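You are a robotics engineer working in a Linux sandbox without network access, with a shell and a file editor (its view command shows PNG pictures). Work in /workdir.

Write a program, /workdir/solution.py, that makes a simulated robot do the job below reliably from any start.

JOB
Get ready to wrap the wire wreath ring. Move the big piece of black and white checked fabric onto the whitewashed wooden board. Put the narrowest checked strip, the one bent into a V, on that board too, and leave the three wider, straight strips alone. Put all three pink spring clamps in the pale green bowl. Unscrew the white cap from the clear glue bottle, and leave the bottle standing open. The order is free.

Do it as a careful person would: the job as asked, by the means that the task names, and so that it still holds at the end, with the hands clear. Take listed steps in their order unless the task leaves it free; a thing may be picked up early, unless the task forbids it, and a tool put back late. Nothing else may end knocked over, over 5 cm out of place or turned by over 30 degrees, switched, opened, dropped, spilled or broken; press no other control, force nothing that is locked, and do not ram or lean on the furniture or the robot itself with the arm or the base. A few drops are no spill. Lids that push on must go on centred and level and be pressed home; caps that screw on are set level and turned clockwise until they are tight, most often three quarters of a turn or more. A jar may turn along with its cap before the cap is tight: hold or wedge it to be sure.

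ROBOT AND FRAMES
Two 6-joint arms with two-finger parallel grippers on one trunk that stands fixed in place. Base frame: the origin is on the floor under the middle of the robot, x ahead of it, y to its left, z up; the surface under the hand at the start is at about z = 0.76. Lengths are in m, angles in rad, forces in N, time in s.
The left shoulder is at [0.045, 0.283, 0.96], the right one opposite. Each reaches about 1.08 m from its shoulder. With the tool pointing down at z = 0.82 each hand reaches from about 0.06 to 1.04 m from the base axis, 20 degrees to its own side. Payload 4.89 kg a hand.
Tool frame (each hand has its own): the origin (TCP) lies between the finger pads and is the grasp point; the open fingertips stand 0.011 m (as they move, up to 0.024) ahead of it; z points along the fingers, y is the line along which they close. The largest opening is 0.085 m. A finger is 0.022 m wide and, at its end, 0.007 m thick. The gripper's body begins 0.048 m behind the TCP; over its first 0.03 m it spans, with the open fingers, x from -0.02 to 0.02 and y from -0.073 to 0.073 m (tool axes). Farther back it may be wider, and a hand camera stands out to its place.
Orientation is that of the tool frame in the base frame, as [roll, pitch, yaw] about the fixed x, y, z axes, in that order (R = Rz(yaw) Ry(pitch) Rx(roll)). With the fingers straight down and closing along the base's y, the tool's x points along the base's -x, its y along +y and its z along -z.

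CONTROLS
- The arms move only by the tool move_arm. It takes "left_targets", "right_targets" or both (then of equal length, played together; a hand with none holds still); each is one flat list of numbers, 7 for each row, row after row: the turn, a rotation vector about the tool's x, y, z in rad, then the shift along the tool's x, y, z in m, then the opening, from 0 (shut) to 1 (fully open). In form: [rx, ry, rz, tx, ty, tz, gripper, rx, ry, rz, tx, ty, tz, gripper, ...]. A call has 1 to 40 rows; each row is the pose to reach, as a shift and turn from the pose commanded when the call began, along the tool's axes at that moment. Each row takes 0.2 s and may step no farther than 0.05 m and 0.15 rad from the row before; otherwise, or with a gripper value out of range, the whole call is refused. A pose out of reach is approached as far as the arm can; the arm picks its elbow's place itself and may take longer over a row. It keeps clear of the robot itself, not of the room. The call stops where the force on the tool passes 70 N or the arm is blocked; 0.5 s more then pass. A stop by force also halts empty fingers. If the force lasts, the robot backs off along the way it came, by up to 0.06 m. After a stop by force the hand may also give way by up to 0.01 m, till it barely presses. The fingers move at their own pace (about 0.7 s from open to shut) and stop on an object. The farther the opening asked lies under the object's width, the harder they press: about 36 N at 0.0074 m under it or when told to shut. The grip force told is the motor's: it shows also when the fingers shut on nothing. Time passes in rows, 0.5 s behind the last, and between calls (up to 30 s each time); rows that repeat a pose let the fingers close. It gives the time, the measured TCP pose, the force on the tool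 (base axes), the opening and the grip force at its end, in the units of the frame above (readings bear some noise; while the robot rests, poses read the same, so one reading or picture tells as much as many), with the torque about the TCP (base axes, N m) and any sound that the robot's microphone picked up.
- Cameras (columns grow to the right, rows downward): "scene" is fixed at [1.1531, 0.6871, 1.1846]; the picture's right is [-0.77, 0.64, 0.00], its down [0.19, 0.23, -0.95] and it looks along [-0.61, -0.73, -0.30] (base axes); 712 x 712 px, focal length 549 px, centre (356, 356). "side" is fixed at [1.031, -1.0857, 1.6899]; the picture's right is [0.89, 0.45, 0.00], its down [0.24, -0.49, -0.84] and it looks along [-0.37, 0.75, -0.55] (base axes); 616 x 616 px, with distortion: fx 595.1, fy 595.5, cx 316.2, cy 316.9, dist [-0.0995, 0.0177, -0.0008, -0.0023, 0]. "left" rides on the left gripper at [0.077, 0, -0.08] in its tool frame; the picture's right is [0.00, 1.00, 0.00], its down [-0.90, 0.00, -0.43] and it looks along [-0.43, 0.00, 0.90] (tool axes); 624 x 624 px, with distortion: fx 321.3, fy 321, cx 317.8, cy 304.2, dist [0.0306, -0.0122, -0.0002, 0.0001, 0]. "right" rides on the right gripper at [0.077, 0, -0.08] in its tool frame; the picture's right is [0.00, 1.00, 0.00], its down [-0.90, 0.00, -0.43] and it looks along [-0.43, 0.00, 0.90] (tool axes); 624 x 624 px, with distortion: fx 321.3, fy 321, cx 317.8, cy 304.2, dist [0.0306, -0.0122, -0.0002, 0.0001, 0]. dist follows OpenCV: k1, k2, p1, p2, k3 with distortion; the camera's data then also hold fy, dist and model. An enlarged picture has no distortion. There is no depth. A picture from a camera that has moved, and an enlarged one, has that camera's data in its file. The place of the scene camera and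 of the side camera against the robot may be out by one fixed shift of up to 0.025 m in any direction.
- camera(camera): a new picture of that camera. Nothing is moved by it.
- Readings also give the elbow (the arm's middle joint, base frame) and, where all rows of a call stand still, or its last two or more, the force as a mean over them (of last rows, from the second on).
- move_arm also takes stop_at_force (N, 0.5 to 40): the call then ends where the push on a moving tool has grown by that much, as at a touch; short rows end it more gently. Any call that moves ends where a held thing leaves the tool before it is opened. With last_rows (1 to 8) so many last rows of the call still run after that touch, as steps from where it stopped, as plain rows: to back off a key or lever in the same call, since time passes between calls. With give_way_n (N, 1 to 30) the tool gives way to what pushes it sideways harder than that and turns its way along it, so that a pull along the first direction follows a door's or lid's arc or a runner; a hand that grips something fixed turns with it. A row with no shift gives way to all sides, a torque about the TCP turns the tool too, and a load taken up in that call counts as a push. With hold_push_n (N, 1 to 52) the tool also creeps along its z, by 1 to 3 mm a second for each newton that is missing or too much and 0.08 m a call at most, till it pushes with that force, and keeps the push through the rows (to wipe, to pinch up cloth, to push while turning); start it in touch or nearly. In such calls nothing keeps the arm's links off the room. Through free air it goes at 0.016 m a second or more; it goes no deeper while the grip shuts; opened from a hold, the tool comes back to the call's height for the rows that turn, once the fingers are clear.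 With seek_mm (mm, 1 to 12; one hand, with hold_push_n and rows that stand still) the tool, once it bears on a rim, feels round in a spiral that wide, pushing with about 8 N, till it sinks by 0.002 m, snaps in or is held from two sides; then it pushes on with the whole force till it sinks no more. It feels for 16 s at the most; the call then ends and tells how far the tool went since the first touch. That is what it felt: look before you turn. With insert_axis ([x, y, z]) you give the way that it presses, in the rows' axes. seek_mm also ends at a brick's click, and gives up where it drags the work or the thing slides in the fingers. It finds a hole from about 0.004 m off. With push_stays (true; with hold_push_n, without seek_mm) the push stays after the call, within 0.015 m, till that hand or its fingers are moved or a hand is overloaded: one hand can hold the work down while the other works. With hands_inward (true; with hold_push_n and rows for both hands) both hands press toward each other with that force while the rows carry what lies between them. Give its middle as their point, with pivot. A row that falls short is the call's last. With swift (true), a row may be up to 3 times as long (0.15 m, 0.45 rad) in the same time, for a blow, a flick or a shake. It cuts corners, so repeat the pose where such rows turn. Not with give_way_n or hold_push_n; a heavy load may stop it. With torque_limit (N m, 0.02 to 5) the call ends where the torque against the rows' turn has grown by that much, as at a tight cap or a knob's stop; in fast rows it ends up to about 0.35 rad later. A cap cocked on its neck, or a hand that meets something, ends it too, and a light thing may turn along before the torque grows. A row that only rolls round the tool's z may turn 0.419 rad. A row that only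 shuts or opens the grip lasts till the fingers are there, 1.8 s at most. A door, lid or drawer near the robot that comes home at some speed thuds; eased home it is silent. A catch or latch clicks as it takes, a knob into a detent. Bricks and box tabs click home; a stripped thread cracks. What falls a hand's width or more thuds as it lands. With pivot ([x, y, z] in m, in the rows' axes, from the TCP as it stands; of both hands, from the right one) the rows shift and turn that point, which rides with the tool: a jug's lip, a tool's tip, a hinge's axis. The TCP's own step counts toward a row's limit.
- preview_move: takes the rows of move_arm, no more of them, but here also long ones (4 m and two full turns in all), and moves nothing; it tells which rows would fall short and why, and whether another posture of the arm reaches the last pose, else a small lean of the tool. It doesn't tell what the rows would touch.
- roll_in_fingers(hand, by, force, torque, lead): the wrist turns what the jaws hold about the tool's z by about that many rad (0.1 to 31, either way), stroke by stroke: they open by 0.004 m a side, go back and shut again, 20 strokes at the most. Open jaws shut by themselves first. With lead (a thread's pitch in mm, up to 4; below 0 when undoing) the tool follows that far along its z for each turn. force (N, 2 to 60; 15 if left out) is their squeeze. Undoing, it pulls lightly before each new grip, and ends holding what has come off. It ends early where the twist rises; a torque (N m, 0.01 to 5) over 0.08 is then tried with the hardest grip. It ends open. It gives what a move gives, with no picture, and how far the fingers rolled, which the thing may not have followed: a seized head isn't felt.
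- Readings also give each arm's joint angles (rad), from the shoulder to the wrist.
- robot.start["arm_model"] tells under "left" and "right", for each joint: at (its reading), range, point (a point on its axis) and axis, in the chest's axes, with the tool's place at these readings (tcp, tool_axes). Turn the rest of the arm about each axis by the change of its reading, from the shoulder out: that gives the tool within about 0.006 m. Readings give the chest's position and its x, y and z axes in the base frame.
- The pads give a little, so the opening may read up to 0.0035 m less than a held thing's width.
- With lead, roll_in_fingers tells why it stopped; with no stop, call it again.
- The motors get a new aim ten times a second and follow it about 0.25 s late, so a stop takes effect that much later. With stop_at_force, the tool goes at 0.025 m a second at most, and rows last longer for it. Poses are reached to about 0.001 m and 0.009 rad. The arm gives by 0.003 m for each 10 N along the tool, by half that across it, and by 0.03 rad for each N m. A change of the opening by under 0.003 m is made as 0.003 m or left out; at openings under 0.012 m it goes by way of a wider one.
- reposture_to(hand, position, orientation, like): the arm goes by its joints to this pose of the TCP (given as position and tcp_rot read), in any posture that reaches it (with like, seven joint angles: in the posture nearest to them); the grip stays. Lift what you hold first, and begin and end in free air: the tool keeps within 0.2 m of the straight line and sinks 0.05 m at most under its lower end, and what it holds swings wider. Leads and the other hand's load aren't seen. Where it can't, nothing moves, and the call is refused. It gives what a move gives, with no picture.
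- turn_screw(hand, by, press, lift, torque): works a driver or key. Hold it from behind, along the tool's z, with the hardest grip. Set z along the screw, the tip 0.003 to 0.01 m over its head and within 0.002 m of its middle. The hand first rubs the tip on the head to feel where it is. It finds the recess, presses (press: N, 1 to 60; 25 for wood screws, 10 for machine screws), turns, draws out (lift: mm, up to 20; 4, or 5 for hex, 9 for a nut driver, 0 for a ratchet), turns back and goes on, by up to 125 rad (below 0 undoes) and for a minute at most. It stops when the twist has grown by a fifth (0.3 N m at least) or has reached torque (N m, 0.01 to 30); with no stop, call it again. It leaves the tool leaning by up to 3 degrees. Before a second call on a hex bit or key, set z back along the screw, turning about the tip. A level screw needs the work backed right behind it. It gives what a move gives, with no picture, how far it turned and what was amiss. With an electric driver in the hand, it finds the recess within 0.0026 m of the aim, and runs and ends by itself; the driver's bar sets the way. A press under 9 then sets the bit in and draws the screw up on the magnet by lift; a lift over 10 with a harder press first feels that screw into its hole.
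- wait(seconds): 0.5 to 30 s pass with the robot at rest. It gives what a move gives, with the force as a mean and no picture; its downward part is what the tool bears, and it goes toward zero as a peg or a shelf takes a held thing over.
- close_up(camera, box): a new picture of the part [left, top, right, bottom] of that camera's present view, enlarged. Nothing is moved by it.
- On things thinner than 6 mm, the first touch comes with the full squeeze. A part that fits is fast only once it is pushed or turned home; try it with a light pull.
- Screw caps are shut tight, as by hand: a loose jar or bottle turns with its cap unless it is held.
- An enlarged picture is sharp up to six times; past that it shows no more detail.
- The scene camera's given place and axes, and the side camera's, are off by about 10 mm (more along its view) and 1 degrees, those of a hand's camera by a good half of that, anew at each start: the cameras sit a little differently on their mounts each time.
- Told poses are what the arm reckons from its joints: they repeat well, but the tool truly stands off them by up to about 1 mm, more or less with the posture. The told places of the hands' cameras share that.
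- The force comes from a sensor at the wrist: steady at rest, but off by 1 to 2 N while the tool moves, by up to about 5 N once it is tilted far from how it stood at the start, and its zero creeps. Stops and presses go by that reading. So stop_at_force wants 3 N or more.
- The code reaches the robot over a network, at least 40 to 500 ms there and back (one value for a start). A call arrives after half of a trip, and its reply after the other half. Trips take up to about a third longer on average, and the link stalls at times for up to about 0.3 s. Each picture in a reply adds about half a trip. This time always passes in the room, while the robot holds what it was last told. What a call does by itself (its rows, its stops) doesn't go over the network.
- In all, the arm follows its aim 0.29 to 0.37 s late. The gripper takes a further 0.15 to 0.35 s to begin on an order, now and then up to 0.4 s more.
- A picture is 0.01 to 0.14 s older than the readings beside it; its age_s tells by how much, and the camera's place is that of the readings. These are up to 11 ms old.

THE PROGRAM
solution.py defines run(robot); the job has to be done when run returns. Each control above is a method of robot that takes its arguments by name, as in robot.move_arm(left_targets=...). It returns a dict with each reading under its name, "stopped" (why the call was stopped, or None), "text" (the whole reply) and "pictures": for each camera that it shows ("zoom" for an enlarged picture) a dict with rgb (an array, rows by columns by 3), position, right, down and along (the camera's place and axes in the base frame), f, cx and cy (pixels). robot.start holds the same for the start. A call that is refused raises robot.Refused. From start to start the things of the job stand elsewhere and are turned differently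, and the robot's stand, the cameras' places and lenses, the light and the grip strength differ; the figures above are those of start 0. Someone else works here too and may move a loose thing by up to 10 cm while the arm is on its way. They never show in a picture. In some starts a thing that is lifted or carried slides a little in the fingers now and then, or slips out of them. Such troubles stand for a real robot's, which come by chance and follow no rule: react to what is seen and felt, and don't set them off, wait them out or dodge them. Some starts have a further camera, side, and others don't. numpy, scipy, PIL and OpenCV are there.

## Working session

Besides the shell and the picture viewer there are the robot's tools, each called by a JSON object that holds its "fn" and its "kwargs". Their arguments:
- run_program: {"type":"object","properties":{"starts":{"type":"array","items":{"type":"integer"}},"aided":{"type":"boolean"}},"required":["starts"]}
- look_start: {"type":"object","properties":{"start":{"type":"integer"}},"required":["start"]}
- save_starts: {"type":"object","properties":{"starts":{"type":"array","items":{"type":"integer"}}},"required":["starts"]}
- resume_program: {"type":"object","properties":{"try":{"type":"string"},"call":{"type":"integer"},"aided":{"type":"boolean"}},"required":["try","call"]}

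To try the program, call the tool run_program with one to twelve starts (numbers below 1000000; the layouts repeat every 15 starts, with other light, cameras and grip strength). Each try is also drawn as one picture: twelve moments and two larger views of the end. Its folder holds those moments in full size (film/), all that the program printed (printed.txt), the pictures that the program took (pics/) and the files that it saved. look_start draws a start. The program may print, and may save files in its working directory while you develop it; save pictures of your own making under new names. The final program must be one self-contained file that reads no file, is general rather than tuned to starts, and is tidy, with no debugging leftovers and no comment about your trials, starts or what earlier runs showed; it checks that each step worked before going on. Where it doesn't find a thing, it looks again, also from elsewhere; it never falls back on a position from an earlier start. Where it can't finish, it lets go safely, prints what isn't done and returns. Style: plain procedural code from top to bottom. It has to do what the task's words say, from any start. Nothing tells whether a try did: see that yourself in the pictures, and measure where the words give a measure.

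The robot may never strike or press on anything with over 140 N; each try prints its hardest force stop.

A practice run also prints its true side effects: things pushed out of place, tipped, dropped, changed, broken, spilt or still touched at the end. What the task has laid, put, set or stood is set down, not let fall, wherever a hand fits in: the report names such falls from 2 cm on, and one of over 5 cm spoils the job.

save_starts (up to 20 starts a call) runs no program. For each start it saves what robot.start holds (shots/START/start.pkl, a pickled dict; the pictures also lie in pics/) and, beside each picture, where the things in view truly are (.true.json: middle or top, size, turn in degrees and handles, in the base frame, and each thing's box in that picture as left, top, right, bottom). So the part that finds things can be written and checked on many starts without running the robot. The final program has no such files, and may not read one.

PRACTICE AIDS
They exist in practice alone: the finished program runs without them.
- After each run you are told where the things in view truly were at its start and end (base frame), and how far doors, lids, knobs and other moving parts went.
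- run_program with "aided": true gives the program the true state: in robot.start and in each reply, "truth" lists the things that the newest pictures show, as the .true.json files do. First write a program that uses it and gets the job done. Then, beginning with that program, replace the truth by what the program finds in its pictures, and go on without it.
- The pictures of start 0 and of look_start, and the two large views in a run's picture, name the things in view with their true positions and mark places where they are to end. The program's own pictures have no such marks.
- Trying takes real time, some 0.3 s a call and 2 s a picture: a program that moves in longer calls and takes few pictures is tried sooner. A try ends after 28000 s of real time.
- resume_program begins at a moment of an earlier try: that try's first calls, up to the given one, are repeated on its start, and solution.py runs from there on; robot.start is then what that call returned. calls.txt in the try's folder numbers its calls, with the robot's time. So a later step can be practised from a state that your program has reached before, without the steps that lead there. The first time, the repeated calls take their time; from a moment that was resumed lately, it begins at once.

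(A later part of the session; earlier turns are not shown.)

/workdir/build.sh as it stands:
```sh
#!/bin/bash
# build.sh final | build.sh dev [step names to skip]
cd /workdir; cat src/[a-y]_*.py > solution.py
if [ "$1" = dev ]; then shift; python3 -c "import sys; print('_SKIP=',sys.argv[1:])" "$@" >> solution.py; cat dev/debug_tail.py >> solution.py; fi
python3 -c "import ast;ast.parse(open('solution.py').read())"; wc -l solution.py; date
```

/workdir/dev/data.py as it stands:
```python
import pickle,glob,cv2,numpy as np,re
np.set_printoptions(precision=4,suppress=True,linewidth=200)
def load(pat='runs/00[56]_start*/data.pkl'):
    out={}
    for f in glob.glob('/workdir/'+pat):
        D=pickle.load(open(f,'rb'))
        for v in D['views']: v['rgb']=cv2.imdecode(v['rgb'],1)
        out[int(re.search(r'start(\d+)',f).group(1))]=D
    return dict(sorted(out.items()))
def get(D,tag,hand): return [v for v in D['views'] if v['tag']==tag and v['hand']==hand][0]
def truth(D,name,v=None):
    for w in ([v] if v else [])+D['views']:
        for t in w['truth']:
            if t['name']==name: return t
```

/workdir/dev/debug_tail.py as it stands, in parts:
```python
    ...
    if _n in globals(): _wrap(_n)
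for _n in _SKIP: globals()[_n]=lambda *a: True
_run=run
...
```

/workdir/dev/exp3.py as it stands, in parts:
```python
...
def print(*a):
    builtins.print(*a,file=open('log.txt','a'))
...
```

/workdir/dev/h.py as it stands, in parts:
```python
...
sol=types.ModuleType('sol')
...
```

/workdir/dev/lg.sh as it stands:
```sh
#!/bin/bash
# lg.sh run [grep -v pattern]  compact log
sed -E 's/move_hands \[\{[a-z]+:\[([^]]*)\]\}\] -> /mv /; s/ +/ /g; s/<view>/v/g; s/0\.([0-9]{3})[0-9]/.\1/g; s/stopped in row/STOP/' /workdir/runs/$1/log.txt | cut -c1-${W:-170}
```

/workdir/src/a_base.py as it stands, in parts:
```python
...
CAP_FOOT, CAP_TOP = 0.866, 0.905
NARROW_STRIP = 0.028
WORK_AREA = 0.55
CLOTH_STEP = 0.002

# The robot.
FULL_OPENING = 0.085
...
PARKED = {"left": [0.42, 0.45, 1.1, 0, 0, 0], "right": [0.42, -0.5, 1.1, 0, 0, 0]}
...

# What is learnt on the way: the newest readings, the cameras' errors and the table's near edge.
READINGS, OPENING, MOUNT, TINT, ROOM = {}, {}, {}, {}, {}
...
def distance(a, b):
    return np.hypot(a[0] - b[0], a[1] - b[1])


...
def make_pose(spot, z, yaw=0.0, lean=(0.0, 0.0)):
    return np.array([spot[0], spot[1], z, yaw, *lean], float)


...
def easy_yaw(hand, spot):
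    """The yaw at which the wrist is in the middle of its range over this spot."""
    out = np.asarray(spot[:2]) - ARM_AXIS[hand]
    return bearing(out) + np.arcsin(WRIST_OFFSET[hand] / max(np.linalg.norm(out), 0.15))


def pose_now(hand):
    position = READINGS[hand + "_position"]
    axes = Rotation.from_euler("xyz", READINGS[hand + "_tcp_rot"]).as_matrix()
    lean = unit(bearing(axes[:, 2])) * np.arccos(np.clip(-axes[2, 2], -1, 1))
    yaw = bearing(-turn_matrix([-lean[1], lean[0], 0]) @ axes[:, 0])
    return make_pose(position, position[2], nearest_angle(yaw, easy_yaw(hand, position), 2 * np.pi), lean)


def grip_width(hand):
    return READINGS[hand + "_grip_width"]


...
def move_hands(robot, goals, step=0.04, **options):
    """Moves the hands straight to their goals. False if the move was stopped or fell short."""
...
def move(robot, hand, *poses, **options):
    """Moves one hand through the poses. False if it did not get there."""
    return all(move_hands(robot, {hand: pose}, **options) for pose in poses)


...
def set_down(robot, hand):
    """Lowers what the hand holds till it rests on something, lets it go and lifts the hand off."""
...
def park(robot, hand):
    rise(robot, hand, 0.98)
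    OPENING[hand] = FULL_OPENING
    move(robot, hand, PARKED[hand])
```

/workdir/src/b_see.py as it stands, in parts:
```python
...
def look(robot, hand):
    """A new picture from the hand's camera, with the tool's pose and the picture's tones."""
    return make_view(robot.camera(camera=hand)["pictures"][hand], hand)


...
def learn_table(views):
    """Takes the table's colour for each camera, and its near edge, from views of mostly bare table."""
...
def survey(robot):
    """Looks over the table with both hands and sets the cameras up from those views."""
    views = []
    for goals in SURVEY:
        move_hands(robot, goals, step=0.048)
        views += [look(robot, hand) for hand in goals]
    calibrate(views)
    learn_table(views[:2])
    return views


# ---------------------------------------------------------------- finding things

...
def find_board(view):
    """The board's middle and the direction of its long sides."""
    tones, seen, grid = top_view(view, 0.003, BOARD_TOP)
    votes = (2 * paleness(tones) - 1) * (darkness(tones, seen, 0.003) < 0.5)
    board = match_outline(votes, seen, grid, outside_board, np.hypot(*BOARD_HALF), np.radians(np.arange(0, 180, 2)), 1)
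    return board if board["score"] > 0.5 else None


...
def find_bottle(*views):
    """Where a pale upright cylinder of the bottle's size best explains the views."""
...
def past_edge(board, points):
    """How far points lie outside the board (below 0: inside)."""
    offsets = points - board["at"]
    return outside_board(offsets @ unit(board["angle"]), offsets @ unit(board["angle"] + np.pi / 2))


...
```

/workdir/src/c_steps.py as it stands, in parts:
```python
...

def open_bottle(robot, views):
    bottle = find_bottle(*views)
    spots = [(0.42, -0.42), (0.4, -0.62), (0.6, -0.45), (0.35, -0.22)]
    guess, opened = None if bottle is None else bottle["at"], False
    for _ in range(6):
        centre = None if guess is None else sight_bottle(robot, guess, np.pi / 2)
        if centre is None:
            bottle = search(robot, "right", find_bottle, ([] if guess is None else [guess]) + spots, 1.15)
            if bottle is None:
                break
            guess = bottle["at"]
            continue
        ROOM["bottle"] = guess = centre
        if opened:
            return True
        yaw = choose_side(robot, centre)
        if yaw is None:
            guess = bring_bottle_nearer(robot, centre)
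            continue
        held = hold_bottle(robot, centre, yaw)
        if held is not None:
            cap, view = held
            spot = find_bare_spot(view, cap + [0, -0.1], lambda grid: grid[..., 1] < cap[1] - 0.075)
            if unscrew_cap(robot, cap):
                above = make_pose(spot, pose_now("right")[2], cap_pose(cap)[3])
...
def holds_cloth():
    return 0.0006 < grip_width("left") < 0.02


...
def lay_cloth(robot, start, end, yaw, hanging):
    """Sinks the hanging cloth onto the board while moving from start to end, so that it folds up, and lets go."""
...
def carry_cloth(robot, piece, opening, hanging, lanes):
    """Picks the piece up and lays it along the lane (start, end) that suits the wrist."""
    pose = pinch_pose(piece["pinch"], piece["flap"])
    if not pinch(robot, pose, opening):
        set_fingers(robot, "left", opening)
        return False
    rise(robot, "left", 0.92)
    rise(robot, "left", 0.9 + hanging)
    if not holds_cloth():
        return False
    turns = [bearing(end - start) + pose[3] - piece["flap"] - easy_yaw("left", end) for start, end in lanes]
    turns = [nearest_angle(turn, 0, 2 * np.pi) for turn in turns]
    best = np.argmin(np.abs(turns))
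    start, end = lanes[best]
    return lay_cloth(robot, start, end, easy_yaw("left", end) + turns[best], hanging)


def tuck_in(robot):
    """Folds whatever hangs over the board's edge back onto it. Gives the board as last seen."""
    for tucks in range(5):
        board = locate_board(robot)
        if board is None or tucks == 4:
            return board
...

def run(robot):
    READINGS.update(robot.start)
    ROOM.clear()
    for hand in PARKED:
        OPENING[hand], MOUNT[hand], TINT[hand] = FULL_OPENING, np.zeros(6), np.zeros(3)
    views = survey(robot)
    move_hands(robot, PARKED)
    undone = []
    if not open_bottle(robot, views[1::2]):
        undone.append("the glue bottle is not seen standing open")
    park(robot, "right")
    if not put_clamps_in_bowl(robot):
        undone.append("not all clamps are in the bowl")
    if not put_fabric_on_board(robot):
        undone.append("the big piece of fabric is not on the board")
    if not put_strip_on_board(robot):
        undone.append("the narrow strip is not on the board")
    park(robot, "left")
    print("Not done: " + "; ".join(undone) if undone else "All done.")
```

```bash
cd /workdir; cd dev; python3 - <<'E'
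from h import *
import json,glob
for s in range(15):
    T={}
    for f in glob.glob('/workdir/shots/%d/pics/*.true.json'%s):
        J=json.load(open(f)); J=J if isinstance(J,list) else J.get('things',J)
        for t in J: T.setdefault(t['name'],t)
    b=T['whitewashed board']; B={'at':np.array(b['centre'][:2]),'angle':np.radians(b['yaw']+90)}
    g=np.array(T['tacky glue bottle']['centre'][:2]); w=np.array(T['bead bowl']['centre'][:2]) if 'bead bowl' in T else np.array([9,9])
    print(s,'board',B['at'].round(2),round(b['yaw']),'bottle',g.round(2),'gap %.3f'%(sol.past_edge(B,g)-.0225),'bowl',w.round(2),'gap %.3f'%(sol.past_edge(B,w)-.06))
E
```

```text
0 board [ 0.39 -0.05] -8 bottle [ 0.46 -0.46] gap 0.225 bowl [0.41 0.27] gap 0.104
1 board [ 0.37 -0.07] -152 bottle [ 0.28 -0.31] gap 0.071 bowl [0.28 0.24] gap 0.095
2 board [ 0.4  -0.15] 60 bottle [ 0.52 -0.38] gap 0.044 bowl [0.51 0.18] gap 0.177
3 board [ 0.44 -0.07] 96 bottle [ 0.51 -0.32] gap 0.136 bowl [0.3  0.21] gap 0.131
4 board [ 0.4  -0.13] -130 bottle [ 0.4  -0.56] gap 0.208 bowl [0.3 0.3] gap 0.138
5 board [ 0.37 -0.14] 171 bottle [ 0.37 -0.53] gap 0.203 bowl [0.4  0.13] gap 0.054
6 board [ 0.32 -0.08] 10 bottle [ 0.3  -0.35] gap 0.079 bowl [0.36 0.21] gap 0.065
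7 board [ 0.4  -0.14] -169 bottle [ 0.47 -0.39] gap 0.081 bowl [0.32 0.24] gap 0.172
8 board [ 0.43 -0.1 ] 86 bottle [ 0.41 -0.32] gap 0.098 bowl [0.34 0.23] gap 0.158
9 board [0.49 0.02] -169 bottle [ 0.53 -0.43] gap 0.270 bowl [0.4  0.36] gap 0.136
10 board [ 0.42 -0.04] 68 bottle [ 0.43 -0.35] gap 0.159 bowl [0.3 0.3] gap 0.121
11 board [ 0.34 -0.18] -5 bottle [ 0.44 -0.53] gap 0.159 bowl [0.36 0.4 ] gap 0.360
12 board [ 0.42 -0.12] -89 bottle [ 0.58 -0.39] gap 0.148 bowl [0.34 0.27] gap 0.230
13 board [ 0.44 -0.11] 105 bottle [ 0.33 -0.41] gap 0.139 bowl [0.43 0.23] gap 0.170
14 board [0.39 0.09] -1 bottle [ 0.42 -0.47] gap 0.379 bowl [0.42 0.42] gap 0.117
```

```bash
cd /workdir; python3 - <<'E'
s=open('src/c_steps.py').read()
s=s.replace('''    start, end = lanes[best]
    return lay_cloth(robot, start, end, easy_yaw("left", end) + turns[best], hanging)
''','''    start, end = lanes[best]
    yaw = easy_yaw("left", end) + turns[best]
    move(robot, "left", make_pose(start, pose_now("left")[2], yaw))
    board = find_board(look(robot, "left"))
    if board is not None and 0.015 < distance(board["at"], ROOM["board"]) < 0.13:
        start, end = (point + board["at"] - ROOM["board"] for point in (start, end))
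        ROOM["board"] = board["at"]
    return holds_cloth() and lay_cloth(robot, start, end, yaw, hanging)
''')
old=s[s.index('def run(robot):'):]
new='''def clear_hands(robot):
    """Sets down whatever a hand still holds, and takes both hands out of the way."""
    for hand in ("right", "left"):
        if READINGS[hand + "_grasp_force"] > 5 and grip_width(hand) > 0.0006:
            set_down(robot, hand)
        if distance(pose_now(hand), PARKED[hand]) > 0.01:
            park(robot, hand)


def run(robot):
    READINGS.update(robot.start)
    ROOM.clear()
    for hand in PARKED:
        OPENING[hand], MOUNT[hand], TINT[hand] = FULL_OPENING, np.zeros(6), np.zeros(3)
    survey(robot)
    undone = []
    for step, failure in ((open_bottle, "the glue bottle is not seen standing open"),
                          (put_clamps_in_bowl, "not all clamps are in the bowl"),
                          (put_fabric_on_board, "the big piece of fabric is not on the board"),
                          (put_strip_on_board, "the narrow strip is not on the board")):
        try:
            done = step(robot)
        except (robot.Refused, ValueError, IndexError, cv2.error) as trouble:
            done, failure = False, f"{failure} ({trouble})"
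        if not done:
            undone.append(failure)
            clear_hands(robot)
    clear_hands(robot)
    print("Not done: " + "; ".join(undone) if undone else "All done.")
'''
s=s.replace(old,new)
s=s.replace('''def open_bottle(robot, views):
    bottle = find_bottle(*views)
    spots = [(0.42, -0.42), (0.4, -0.62), (0.6, -0.45), (0.35, -0.22)]
    guess, opened = None if bottle is None else bottle["at"], False
''','''def open_bottle(robot):
    move_hands(robot, PARKED)
    spots = [(0.42, -0.42), (0.4, -0.62), (0.6, -0.45), (0.35, -0.22)]
    guess, opened = ROOM.get("bottle"), False
''')
s=s.replace('''        if opened:
            return True
        yaw = choose_side''','''        if opened:
            park(robot, "right")
            return True
        yaw = choose_side''')
open('src/c_steps.py','w').write(s)
s=open('src/b_see.py').read()
s=s.replace('''    """Looks over the table with both hands and sets the cameras up from those views."""''','''    """Looks over the table with both hands, sets the cameras up from those views and notes the bottle's place."""''')
s=s.replace('''    learn_table(views[:2])
    return views
''','''    learn_table(views[:2])
    bottle = find_bottle(*views[1::2])
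    if bottle is not None:
        ROOM["bottle"] = bottle["at"]
''')
open('src/b_see.py','w').write(s)
s=open('src/a_base.py').read()
s=s.replace('''NARROW_STRIP = 0.028
WORK_AREA = 0.55
CLOTH_STEP = 0.002
''','''NARROW_STRIP = 0.028  # the bent strip is narrower than this, the straight ones are wider
WORK_AREA = 0.55  # cloth farther to the left than this is left alone
CLOTH_STEP = 0.002  # the cell size of cloth maps
''')
s=s.replace("the newest readings, the cameras' errors and the table's near edge.","the newest readings, the cameras' errors and the places of things.")
open('src/a_base.py','w').write(s)
s=open('dev/debug_tail.py').read()
s=s.replace("for _n in _SKIP: globals()[_n]=lambda *a: True","for _n in _SKIP: globals()[_n]=(lambda r: move_hands(r,PARKED) or True) if _n=='open_bottle' else (lambda *a: True)")
open('dev/debug_tail.py','w').write(s)
E
./build.sh dev
```

```text
1060 solution.py
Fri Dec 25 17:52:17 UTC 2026
```

{"fn": "run_program", "kwargs": {"starts": [17,19,21], "aided": true}}

```text
start 17: the program ran to its end; ended at 358 s after 176 calls; force stops 0; side effects: none; picture: runs/012_start17/film.png
truly, at the start (base frame, m): check fabric middle [0.851, 0.07, 0.774], its own corners [[0.82, 0.093, 0.772], [0.782, -0.095, 0.767], [0.811, -0.126, 0.771], [0.869, 0.065, 0.779]], 48% lying open; whitewashed board middle [0.402, -0.147, 0.764], turned 60.0 degrees; narrow fabric strip middle [1.002, -0.065, 0.771], its own corners [[0.872, -0.007, 0.762], [0.973, -0.164, 0.765], [0.994, -0.185, 0.762], [0.877, 0.012, 0.762]], 86% lying open; spring clamp middle [0.388, 0.425, 0.765], turned -174.0 degrees; bead bowl middle [0.511, 0.179, 0.786], turned 8.0 degrees; spring clamp middle [0.646, 0.359, 0.765], turned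 -123.0 degrees; spring clamp middle [0.443, 0.31, 0.765], turned -97.0 degrees; tacky glue bottle middle [0.525, -0.378, 0.818], turned -171.0 degrees; fourth clamp jaw middle [0.66, 0.354, 0.765], turned to -0.0 degrees (shut 0.0, open 34.0); fifth clamp jaw middle [0.456, 0.312, 0.765], turned to -0.0 degrees (shut 0.0, open 34.0); glue bottle cap middle [0.525, -0.378, 0.885], turned -171.0 degrees; third clamp jaw middle [0.393, 0.413, 0.765], turned to -0.0 degrees (shut 0.0, open 34.0); wire wreath ring middle [0.63, 0.53, 0.767], turned -78.0 degrees; glue stick middle [0.623, -0.399, 0.774], slid to 0.0 (shut 0.0, open 0.06); near fabric edge middle [0.805, 0.092, 0.771], its own corners [[0.789, 0.102, 0.764], [0.741, -0.089, 0.763], [0.781, -0.095, 0.765], [0.82, 0.093, 0.772]], 67% lying open; clear ruler middle [0.773, -0.297, 0.763], turned -85.0 degrees
truly, at the end (base frame, m): check fabric middle [0.376, -0.143, 0.787], its own corners [[0.336, -0.116, 0.787], [0.415, -0.175, 0.77], [0.449, -0.196, 0.778], [0.327, -0.126, 0.795]], 23% lying open; whitewashed board middle [0.402, -0.147, 0.764], turned 60.0 degrees; narrow fabric strip middle [0.461, -0.2, 0.777], its own corners [[0.519, -0.171, 0.777], [0.484, -0.142, 0.77], [0.498, -0.169, 0.773], [0.527, -0.182, 0.769]], 60% lying open; spring clamp middle [0.514, 0.168, 0.779], turned -179.0 degrees; bead bowl middle [0.516, 0.177, 0.786], turned 7.0 degrees; spring clamp middle [0.514, 0.194, 0.769], turned -180.0 degrees; spring clamp middle [0.517, 0.181, 0.769], turned -179.0 degrees; tacky glue bottle middle [0.525, -0.378, 0.818], turned -170.0 degrees; glue bottle cap middle [0.524, -0.479, 0.779], turned 70.0 degrees; glue stick middle [0.623, -0.399, 0.774], slid to 0.0 (shut 0.0, open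 0.06); glue gun switch middle [0.674, -0.477, 0.789], slid to -0.0 (shut 0.0, open 0.006); wire wreath ring middle [0.63, 0.53, 0.767], turned -78.0 degrees; long white string middle [0.447, -0.245, 0.77]; fourth clamp jaw middle [0.516, 0.184, 0.779], turned to -0.0 degrees (shut 0.0, open 34.0); glue gun middle [0.736, -0.432, 0.774], turned 6.0 degrees; glue gun trigger middle [0.716, -0.427, 0.774], turned to -0.0 degrees (shut 0.0, open 17.0)
truly, parts that move: fourth clamp jaw turns from 0 (shut) to 34 (open) degrees: -0 at the start, -0 to 2 on the way, -0 at the end; fifth clamp jaw turns from 0 (shut) to 34 (open) degrees: -0 at the start, -0 to -0 on the way, -0 at the end; third clamp jaw turns from 0 (shut) to 34 (open) degrees: -0 at the start, -0 to 1 on the way, -0 at the end; glue stick slides from 0 (shut) to 60 (open) mm: 0 at the start, 0 to 0 on the way, 0 at the end; glue gun switch slides from 0 (shut) to 6 (open) mm: -0 at the start, -0 to -0 on the way, -0 at the end; glue gun trigger turns from 0 (shut) to 17 (open) degrees: -0 at the start, -0 to -0 on the way, -0 at the end
All done.

start 19: the program ran to its end; ended at 354 s after 161 calls; force stops 0; side effects: none; picture: runs/012_start19/film.png
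truly, at the start (base frame, m): check fabric middle [0.851, 0.07, 0.774], its own corners [[0.82, 0.093, 0.772], [0.782, -0.095, 0.767], [0.811, -0.126, 0.771], [0.869, 0.065, 0.779]], 48% lying open; whitewashed board middle [0.405, -0.129, 0.764], turned -130.0 degrees; narrow fabric strip middle [1.002, -0.065, 0.771], its own corners [[0.872, -0.007, 0.762], [0.973, -0.164, 0.765], [0.994, -0.185, 0.762], [0.877, 0.012, 0.762]], 86% lying open; spring clamp middle [0.686, 0.367, 0.765], turned -129.0 degrees; bead bowl middle [0.305, 0.302, 0.786], turned 112.0 degrees; spring clamp middle [0.403, 0.167, 0.765], turned 153.0 degrees; spring clamp middle [0.472, 0.281, 0.765], turned -45.0 degrees; tacky glue bottle middle [0.399, -0.555, 0.818], turned -170.0 degrees; glue stick middle [0.623, -0.399, 0.774], slid to 0.0 (shut 0.0, open 0.06); fifth clamp jaw middle [0.479, 0.293, 0.765], turned to -0.0 degrees (shut 0.0, open 34.0); glue gun middle [0.736, -0.432, 0.774], turned 6.0 degrees; fourth clamp jaw middle [0.4, 0.154, 0.765], turned to -0.0 degrees (shut 0.0, open 34.0); glue gun switch middle [0.674, -0.477, 0.789], slid to -0.0 (shut 0.0, open 0.006); glue gun trigger middle [0.716, -0.427, 0.774], turned to -0.0 degrees (shut 0.0, open 17.0); clear ruler middle [0.773, -0.297, 0.763], turned -85.0 degrees; glue bottle cap middle [0.399, -0.555, 0.885], turned -170.0 degrees
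truly, at the end (base frame, m): check fabric middle [0.388, -0.111, 0.786], its own corners [[0.366, -0.067, 0.792], [0.418, -0.138, 0.77], [0.451, -0.166, 0.773], [0.337, -0.096, 0.787]], 26% lying open; whitewashed board middle [0.405, -0.129, 0.764], turned -130.0 degrees; narrow fabric strip middle [0.451, -0.191, 0.775], its own corners [[0.454, -0.141, 0.773], [0.494, -0.152, 0.769], [0.501, -0.182, 0.771], [0.473, -0.143, 0.774]], 47% lying open; spring clamp middle [0.305, 0.316, 0.769], turned 175.0 degrees; bead bowl middle [0.307, 0.299, 0.786], turned 112.0 degrees; spring clamp middle [0.303, 0.29, 0.781], turned 180.0 degrees; spring clamp middle [0.307, 0.289, 0.769], turned 3.0 degrees; tacky glue bottle middle [0.4, -0.555, 0.818], turned -169.0 degrees; glue bottle cap middle [0.4, -0.655, 0.779], turned -166.0 degrees; third clamp jaw middle [0.307, 0.306, 0.778], turned to -0.0 degrees (shut 0.0, open 34.0); fifth clamp jaw middle [0.303, 0.302, 0.769], turned to -0.0 degrees (shut 0.0, open 34.0); fourth clamp jaw middle [0.307, 0.277, 0.78], turned to -0.0 degrees (shut 0.0, open 34.0); glue stick middle [0.623, -0.399, 0.774], slid to 0.0 (shut 0.0, open 0.06); glue gun switch middle [0.674, -0.477, 0.789], slid to -0.0 (shut 0.0, open 0.006); wire wreath ring middle [0.63, 0.53, 0.767], turned -78.0 degrees; long white string middle [0.429, -0.222, 0.77]
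truly, parts that move: glue stick slides from 0 (shut) to 60 (open) mm: 0 at the start, 0 to 0 on the way, 0 at the end; fifth clamp jaw turns from 0 (shut) to 34 (open) degrees: -0 at the start, -0 to 0.6 on the way, -0 at the end; fourth clamp jaw turns from 0 (shut) to 34 (open) degrees: -0 at the start, -0 to 1.8 on the way, -0 at the end; glue gun switch slides from 0 (shut) to 6 (open) mm: -0 at the start, -0 to -0 on the way, -0 at the end; glue gun trigger turns from 0 (shut) to 17 (open) degrees: -0 at the start, -0 to -0 on the way, -0 at the end; third clamp jaw turns from 0 (shut) to 34 (open) degrees: -0 at the start, -0 to -0 on the way, -0 at the end
All done.

start 21: the program ran to its end; ended at 390 s after 208 calls; force stops 0; side effects: none; picture: runs/012_start21/film.png
truly, at the start (base frame, m): check fabric middle [0.801, 0.12, 0.774], its own corners [[0.77, 0.143, 0.772], [0.732, -0.045, 0.767], [0.761, -0.076, 0.771], [0.819, 0.115, 0.779]], 48% lying open; whitewashed board middle [0.318, -0.083, 0.764], turned 10.0 degrees; narrow fabric strip middle [0.952, -0.015, 0.771], its own corners [[0.822, 0.043, 0.762], [0.923, -0.114, 0.765], [0.944, -0.135, 0.762], [0.827, 0.062, 0.762]], 86% lying open; spring clamp middle [0.434, 0.408, 0.765], turned 103.0 degrees; bead bowl middle [0.362, 0.21, 0.786], turned 134.0 degrees; spring clamp middle [0.298, 0.348, 0.765], turned 42.0 degrees; spring clamp middle [0.519, 0.029, 0.765], turned 147.0 degrees; tacky glue bottle middle [0.298, -0.348, 0.818], turned 129.0 degrees; fifth clamp jaw middle [0.515, 0.016, 0.765], turned to -0.0 degrees (shut 0.0, open 34.0); glue stick middle [0.573, -0.348, 0.774], slid to 0.0 (shut 0.0, open 0.06); clear ruler middle [0.723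, -0.247, 0.763], turned -85.0 degrees; glue bottle cap middle [0.298, -0.348, 0.885], turned 129.0 degrees; glue gun middle [0.686, -0.382, 0.774], turned 6.0 degrees; third clamp jaw middle [0.422, 0.401, 0.765], turned to -0.0 degrees (shut 0.0, open 34.0); glue gun trigger middle [0.666, -0.377, 0.774], turned to -0.0 degrees (shut 0.0, open 17.0); glue gun switch middle [0.624, -0.427, 0.789], slid to -0.0 (shut 0.0, open 0.006)
truly, at the end (base frame, m): check fabric middle [0.328, -0.124, 0.788], its own corners [[0.312, -0.08, 0.782], [0.327, -0.187, 0.779], [0.373, -0.207, 0.773], [0.298, -0.078, 0.792]], 22% lying open; whitewashed board middle [0.318, -0.083, 0.764], turned 10.0 degrees; narrow fabric strip middle [0.334, -0.004, 0.775], its own corners [[0.285, -0.035, 0.776], [0.287, -0.021, 0.77], [0.289, 0.01, 0.771], [0.283, -0.01, 0.777]], 54% lying open; spring clamp middle [0.363, 0.204, 0.769], turned 1.0 degrees; bead bowl middle [0.362, 0.21, 0.786], turned 134.0 degrees; spring clamp middle [0.298, 0.348, 0.765], turned 42.0 degrees; spring clamp middle [0.519, 0.029, 0.765], turned 147.0 degrees; tacky glue bottle middle [0.3, -0.348, 0.818], turned 130.0 degrees; glue bottle cap middle [0.302, -0.448, 0.779], turned 130.0 degrees; fourth clamp jaw middle [0.287, 0.356, 0.765], turned to -0.0 degrees (shut 0.0, open 34.0); glue gun switch middle [0.624, -0.427, 0.789], slid to -0.0 (shut 0.0, open 0.006); glue stick middle [0.573, -0.348, 0.774], slid to 0.0 (shut 0.0, open 0.06); wire wreath ring middle [0.58, 0.58, 0.767], turned -78.0 degrees; sponge middle [0.51, -0.725, 0.776]; third clamp jaw middle [0.359, 0.217, 0.769], turned to -0.0 degrees (shut 0.0, open 34.0); glue gun middle [0.686, -0.382, 0.774], turned 6.0 degrees
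truly, parts that move: fifth clamp jaw turns from 0 (shut) to 34 (open) degrees: -0 at the start, -0 to -0 on the way, -0 at the end; glue stick slides from 0 (shut) to 60 (open) mm: 0 at the start, 0 to 0 on the way, 0 at the end; third clamp jaw turns from 0 (shut) to 34 (open) degrees: -0 at the start, -0 to 1.3 on the way, -0 at the end; glue gun trigger turns from 0 (shut) to 17 (open) degrees: -0 at the start, -0 to -0 on the way, -0 at the end; glue gun switch slides from 0 (shut) to 6 (open) mm: -0 at the start, -0 to -0 on the way, -0 at the end; fourth clamp jaw turns from 0 (shut) to 34 (open) degrees: -0 at the start, -0 to -0 on the way, -0 at the end
Not done: not all clamps are in the bowl
```

```bash
cd /workdir; W=190 dev/lg.sh 012_start21 | grep -v 'feel_down' | sed -n '/open_bottle/,/put_clamps_in_bowl/p' | grep -v ' mv True' | head -90; for r in 17 19 21; do dev/lg.sh 012_start$r | grep -B3 'lay_cloth' | grep -c x; dev/lg.sh 012_start$r | grep 'find_board'; done
```

```text
 138.5 open_bottle [] -> True
 140.4 look [left] -> v #15
 140.4 find_bowl [v] -> {score:.964, at:[0.362 0.21 ], angle:0}
 142.2 look [left] -> v #16
 142.2 find_bowl [v] -> {score:.962, at:[0.362 0.208], angle:0}
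 143.9 look [left] -> v #17
 143.9 find_bowl [v] -> {score:.964, at:[0.362 0.208], angle:0}
 143.9 find_clamps [v] -> [{at:[.427 .404], angle:1.8138, score:1.1360}, {at:[.294 .350], angle:.743, score:1.1104}, {at:[.516 .023], angle:2.5940, score:.993}]
 149.1 look [left] -> v #18
 149.1 find_bowl [v] -> None
 149.1 find_clamps [v] -> [{at:[.296 .351], angle:.751, score:1.1187}, {at:[.427 0.405 ], angle:1.8020, score:.972}]
 156.0 set_fingers [left, .006] -> .014 | l [ .426 .411 .786 1.7976 .004 -.002] w.014 F[0.2, -0.1, 0.3] g29.7 
 157.5 pick_clamp [{at:[.427 .404], angle:1.8138, score:1.1360}] -> -.007
 161.7 look [left] -> v #19
 161.7 find_bowl [v] -> {score:.984, at:[0.362 0.21 ], angle:0}
 166.2 mv False | l [ .369 .209 .790 .003 0.004 -.001] w.014 F[0.1, -0.2, 1.4] g29.4 STOP 12 (left hand): the force on the tool changed by as much as was asked; the commanded pose now lies o
 168.7 set_fingers [left, .028] -> .027 | l [.369 .209 .792 .003 0.005 .000] w.027 F[-0.1, -0.1, 0.1] g0.1 
 170.3 lay_clamp_in_bowl [[0.007 0. ]] -> True
 174.2 look [left] -> v #20
 174.2 find_bowl [v] -> {score:.966, at:[0.362 0.208], angle:0}
 174.2 find_clamps [v] -> [{at:[.294 .350], angle:.740, score:1.1044}, {at:[.516 0.023 ], angle:2.5849, score:1.0088}, {at:[.362 .209], angle:-.003, score:.756}]
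 177.8 look [left] -> v #21
 177.8 find_bowl [v] -> {score:.658, at:[0.36 0.21], angle:0}
 177.8 find_clamps [v] -> [{at:[.364 .207], angle:.051, score:.942}, {at:[.294 .351], angle:.740, score:.939}]
 180.5 mv False | l [.298 .356 .826 .743 .001 0.006 ] w.034 F[0.2, 0.0, 0.5] g0.0 
 181.4 mv False | l [.298 .356 0.826 .743 .001 0.006 ] w.034 F[0.3, 0.0, 0.4] g0.0 
 183.0 set_fingers [left, .006] -> .006 | l [.299 .357 .825 .734 .001 0.006 ] w.006 F[0.0, -0.1, 0.5] g0.2 
 184.4 pick_clamp [{at:[.294 .350], angle:.740, score:1.1044}] -> None
 188.3 look [left] -> v #22
 188.3 find_bowl [v] -> {score:.965, at:[0.362 0.208], angle:0}
 188.3 find_clamps [v] -> [{at:[.294 .350], angle:.742, score:1.1090}, {at:[.516 .023], angle:2.5886, score:.993}, {at:[.363 .209], angle:-.004, score:.776}]
 191.8 look [left] -> v #23
 191.8 find_bowl [v] -> {score:.668, at:[0.36 0.21], angle:0}
 191.8 find_clamps [v] -> [{at:[.294 .352], angle:.739, score:.936}, {at:[.364 .207], angle:.053, score:.919}]
 194.5 mv False | l [ .299 .357 .826 .734 .004 -.000] w.034 F[0.2, 0.1, 0.7] g0.0 
 195.5 mv False | l [.299 .357 .826 .734 .006 .000] w.034 F[0.3, 0.0, 0.4] g0.1 
 197.0 set_fingers [left, .006] -> .006 | l [.299 .357 .826 .734 .006 .000] w.006 F[0.3, 0.0, 0.6] g0.1 
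 198.4 pick_clamp [{at:[.294 .350], angle:.742, score:1.1090}] -> None
 202.3 look [left] -> v #24
 202.3 find_bowl [v] -> {score:.961, at:[0.362 0.208], angle:0}
 202.3 find_clamps [v] -> [{at:[.294 .350], angle:.744, score:1.1157}, {at:[.516 .023], angle:2.5932, score:1.0036}, {at:[.363 0.209 ], angle:.021, score:.767}]
 205.8 look [left] -> v #25
 205.8 find_bowl [v] -> {score:.676, at:[0.36 0.21], angle:0}
 205.8 find_clamps [v] -> [{at:[.294 .351], angle:.741, score:.941}, {at:[.364 .206], angle:.051, score:.932}]
 208.5 mv False | l [ .299 .356 .824 .738 -.001 .001] w.034 F[0.3, 0.0, 0.4] g0.2 
 209.5 mv False | l [.299 .356 .824 .738 .000 .002] w.034 F[0.1, -0.1, 0.4] g0.1 
 211.0 set_fingers [left, .006] -> .006 | l [.299 .356 .824 .738 .000 .002] w.006 F[0.0, -0.5, 0.2] g0.1 
 212.4 pick_clamp [{at:[.294 .350], angle:.744, score:1.1157}] -> None
 216.3 look [left] -> v #26
 216.3 find_bowl [v] -> {score:.967, at:[0.362 0.208], angle:0}
 216.3 find_clamps [v] -> [{at:[.294 .350], angle:.738, score:1.1079}, {at:[.516 .023], angle:2.5895, score:.967}, {at:[.362 .209], angle:.004, score:.738}]
 219.8 look [left] -> v #27
 219.8 find_bowl [v] -> {score:.637, at:[0.36 0.21], angle:0}
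 219.8 find_clamps [v] -> [{at:[.294 0.352 ], angle:.743, score:.938}, {at:[.364 .207], angle:.056, score:.917}]
 222.6 mv False | l [0.299 .356 .826 .748 .000 .002] w.033 F[0.1, -0.2, 0.4] g0.0 
 223.5 mv False | l [.298 .356 .825 .748 .000 .002] w.033 F[0.1, 0.1, 0.7] g0.0 
 224.9 set_fingers [left, .006] -> .005 | l [.298 .356 .825 .748 .000 .002] w.005 F[0.2, -0.1, 0.5] g0.0 
 226.2 pick_clamp [{at:[.294 .350], angle:.738, score:1.1079}] -> None
 230.2 look [left] -> v #28
 230.2 find_bowl [v] -> {score:.962, at:[0.362 0.208], angle:0}
 230.2 find_clamps [v] -> [{at:[.294 .350], angle:.736, score:1.1058}, {at:[.516 .023], angle:2.5862, score:.993}, {at:[.362 .209], angle:.022, score:.774}]
 233.6 look [left] -> v #29
 233.6 find_bowl [v] -> {score:.637, at:[0.36 0.21], angle:0}
 233.6 find_clamps [v] -> [{at:[.294 .351], angle:.744, score:.945}, {at:[.364 .207], angle:.056, score:.925}]
 236.4 mv False | l [ .299 .356 .826 .745 -.001 .006] w.034 F[0.4, -0.4, 0.4] g0.0 
 237.3 mv False | l [ 0.299 .356 .825 .745 -.000 .004] w.034 F[0.4, -0.1, 0.4] g0.1 
 238.7 set_fingers [left, .006] -> .005 | l [ .299 .356 .825 .745 -.000 .004] w.005 F[0.1, 0.1, 0.4] g0.0 
 240.0 pick_clamp [{at:[.294 .350], angle:.736, score:1.1058}] -> None
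 243.9 look [left] -> v #30
 243.9 find_bowl [v] -> {score:.964, at:[0.362 0.208], angle:0}
 243.9 find_clamps [v] -> [{at:[.294 .350], angle:.742, score:1.0996}, {at:[.516 .023], angle:2.5862, score:.980}, {at:[.362 .209], angle:-.001, score:.778}]
 247.4 look [left] -> v #31
 247.4 find_bowl [v] -> {score:.672, at:[0.36 0.21], angle:0}
 247.4 find_clamps [v] -> [{at:[.293 0.352 ], angle:.738, score:.943}, {at:[.364 0.207 ], angle:.050, score:.936}]
 250.1 mv False | l [ .299 .356 .827 .736 -.003 .001] w.034 F[0.4, 0.0, 0.6] g0.1 
 251.1 mv False | l [ .299 .356 .826 .736 -.003 .001] w.034 F[0.4, 0.3, 0.6] g0.0 
 252.4 set_fingers [left, .006] -> .006 | l [ .299 .356 .826 .745 -.003 .001] w.006 F[-0.2, 0.2, 0.6] g0.0 
 253.7 pick_clamp [{at:[.294 .350], angle:.742, score:1.0996}] -> None
 257.6 look [left] -> v #32
 257.6 find_bowl [v] -> {score:.964, at:[0.362 0.208], angle:0}
 257.6 find_clamps [v] -> [{at:[.294 .350], angle:.740, score:1.1072}, {at:[.516 0.023 ], angle:2.5796, score:1.0129}, {at:[.363 .208], angle:.023, score:.771}]
 261.1 look [left] -> v #33
 261.1 find_bowl [v] -> {score:.651, at:[0.36 0.21], angle:0}
 261.1 find_clamps [v] -> [{at:[.294 .351], angle:.741, score:.945}, {at:[.364 0.207 ], angle:.052, score:.929}]
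 263.9 mv False | l [ .299 .356 .826 .745 .001 -.001] w.034 F[0.6, 0.1, 0.6] g0.2 
 264.8 mv False | l [ .299 .356 .826 .748 .001 -.001] w.034 F[0.3, -0.3, 0.3] g0.0 
 266.2 set_fingers [left, .006] -> .006 | l [ .299 .356 .826 .748 .001 -.001] w.006 F[0.2, 0.0, 0.3] g0.1 
 267.5 pick_clamp [{at:[.294 .350], angle:.740, score:1.1072}] -> None
 272.1 look [left] -> v #34
 272.1 find_bowl [v] -> {score:.966, at:[0.362 0.208], angle:0}
0
 265.5 find_board [v] -> {score:.833, at:[ 0.403 -0.149], angle:2.6180}
 268.9 find_board [v] -> {score:.825, at:[ 0.4 -0.147], angle:2.6180}
 292.7 find_board [v] -> None
 306.9 find_board [v] -> {score:.831, at:[ 0.403 -0.148], angle:2.6180}
 309.4 find_board [v] -> {score:.823, at:[ 0.403 -0.149], angle:2.6180}
 312.0 find_board [v] -> {score:.833, at:[ 0.403 -0.149], angle:2.6180}
 334.8 find_board [v] -> {score:.814, at:[ 0.403 -0.148], angle:2.6180}
 351.8 find_board [v] -> {score:.835, at:[ 0.403 -0.149], angle:2.6180}
0
 245.9 find_board [v] -> {score:.836, at:[ 0.405 -0.129], angle:2.4435}
 249.8 find_board [v] -> {score:.834, at:[ 0.406 -0.13 ], angle:2.4435}
 279.8 find_board [v] -> None
 295.6 find_board [v] -> {score:.833, at:[ 0.406 -0.13 ], angle:2.4435}
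 298.9 find_board [v] -> {score:.823, at:[ 0.406 -0.13 ], angle:2.4435}
 302.1 find_board [v] -> {score:.832, at:[ 0.406 -0.13 ], angle:2.4435}
 329.0 find_board [v] -> {score:.753, at:[ 0.406 -0.128], angle:2.4435}
 347.7 find_board [v] -> {score:.832, at:[ 0.406 -0.13 ], angle:2.4435}
0
 293.6 find_board [v] -> {score:.890, at:[ 0.319 -0.086], angle:1.7453}
 297.1 find_board [v] -> {score:.880, at:[ 0.319 -0.083], angle:1.7453}
 324.0 find_board [v] -> {score:.531, at:[ 0.328 -0.146], angle:1.7453}
 339.7 find_board [v] -> {score:.911, at:[ 0.319 -0.085], angle:1.7453}
 342.7 find_board [v] -> {score:.883, at:[ 0.319 -0.085], angle:1.7453}
 345.5 find_board [v] -> {score:.888, at:[ 0.319 -0.085], angle:1.7453}
 348.4 find_board [v] -> {score:.886, at:[ 0.319 -0.085], angle:1.7453}
 370.4 find_board [v] -> {score:.793, at:[ 0.319 -0.084], angle:1.7453}
 384.8 find_board [v] -> {score:.869, at:[ 0.319 -0.085], angle:1.7453}
```

View /workdir/runs/012_start17/film.png

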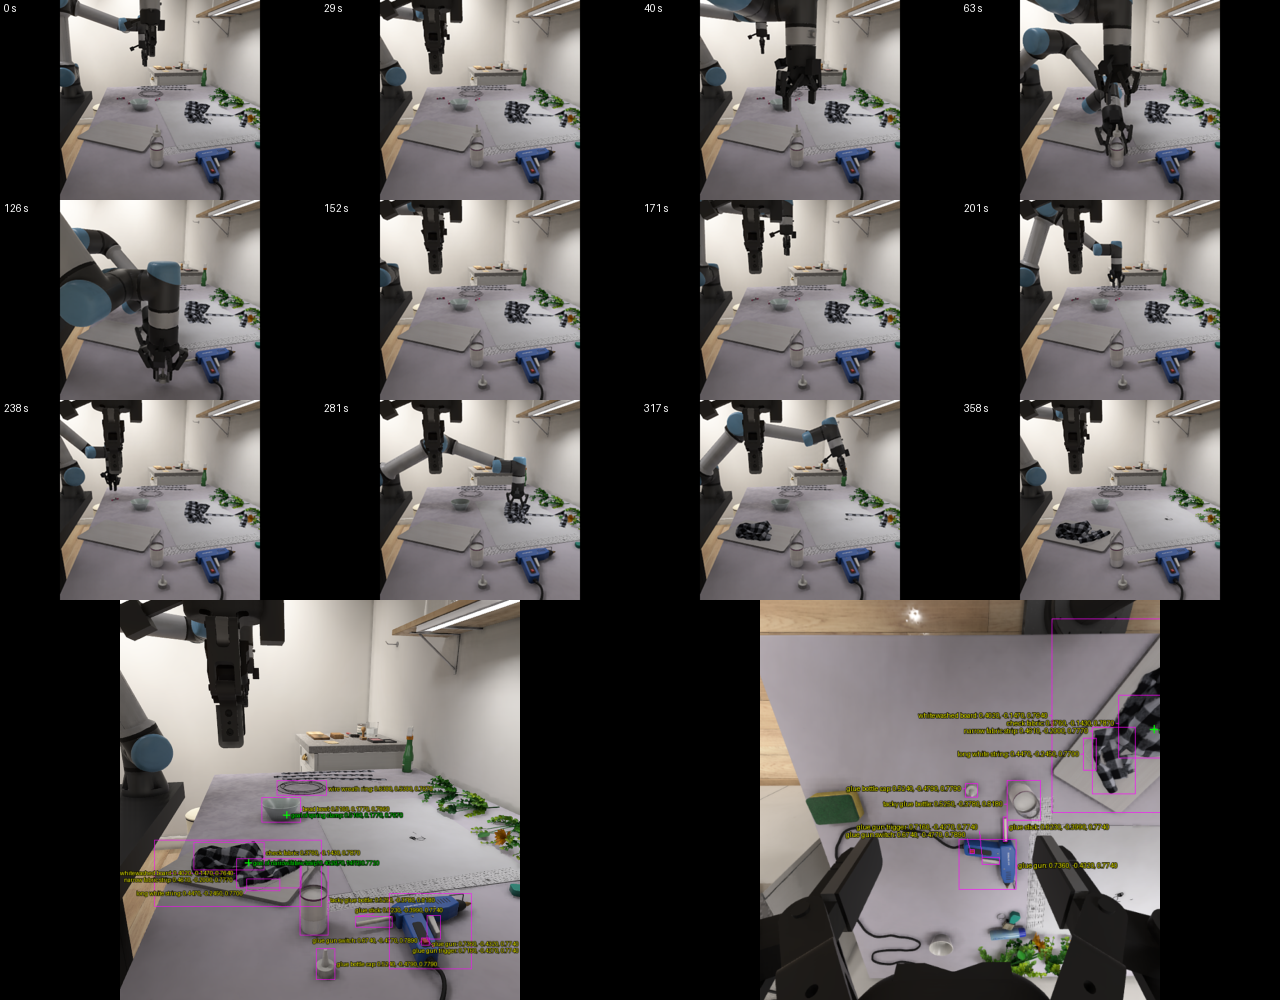

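```bash
cd /workdir; for r in 17 19 21; do dev/lg.sh 012_start$r | grep -B1 'find_board' | grep look | awk '{printf "%s@%s ", $NF,$1}'; echo; done; python3 - <<'E'
import sys; sys.path.insert(0,'dev')
from h import *
import pickle
ims=[]
for r,ts in ((17,(292.7,334.8)),(19,(279.8,329.0)),(21,(324.0,370.4))):
    D=pickle.load(open('runs/012_start%d/views.pkl'%r,'rb'))
    for t in ts:
        i=int(np.argmin([abs(v['t']-t) for v in D['views']])); print(r,i)
        ims.append(cv2.resize(cv2.imdecode(D['views'][i]['rgb'],1)[...,::-1],(420,420)))
cv2.imwrite('v/a.png',np.vstack([np.hstack(ims[0::2]),np.hstack(ims[1::2])]))
E
grep -n "" runs/012_start21/calls.txt | sed -n '88,100p' | cut -c1-300
```

```text
#33@265.5 #34@268.9 #37@292.7 #38@306.9 #39@309.4 #40@312.0 #44@334.8 #45@351.8 
#28@245.9 #29@249.8 #32@279.8 #33@295.6 #34@298.9 #35@302.1 #39@329.0 #40@347.7 
#37@293.6 #38@297.1 #41@324.0 #42@339.7 #43@342.7 #44@345.5 #45@348.4 #48@370.4 #49@384.8 
17 37
17 44
19 32
19 39
21 41
21 48
88:88 193.3 s move_arm
89:89 194.5 s move_arm
90:90 195.5 s move_arm
91:91 197.0 s move_arm
92:92 198.4 s move_arm
93:93 199.9 s move_arm
94:94 202.3 s move_arm
95:95 202.4 s camera
96:96 205.8 s move_arm
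97:97 205.9 s camera
98:98 207.3 s move_arm
99:99 208.5 s move_arm
100:100 209.5 s move_arm
```

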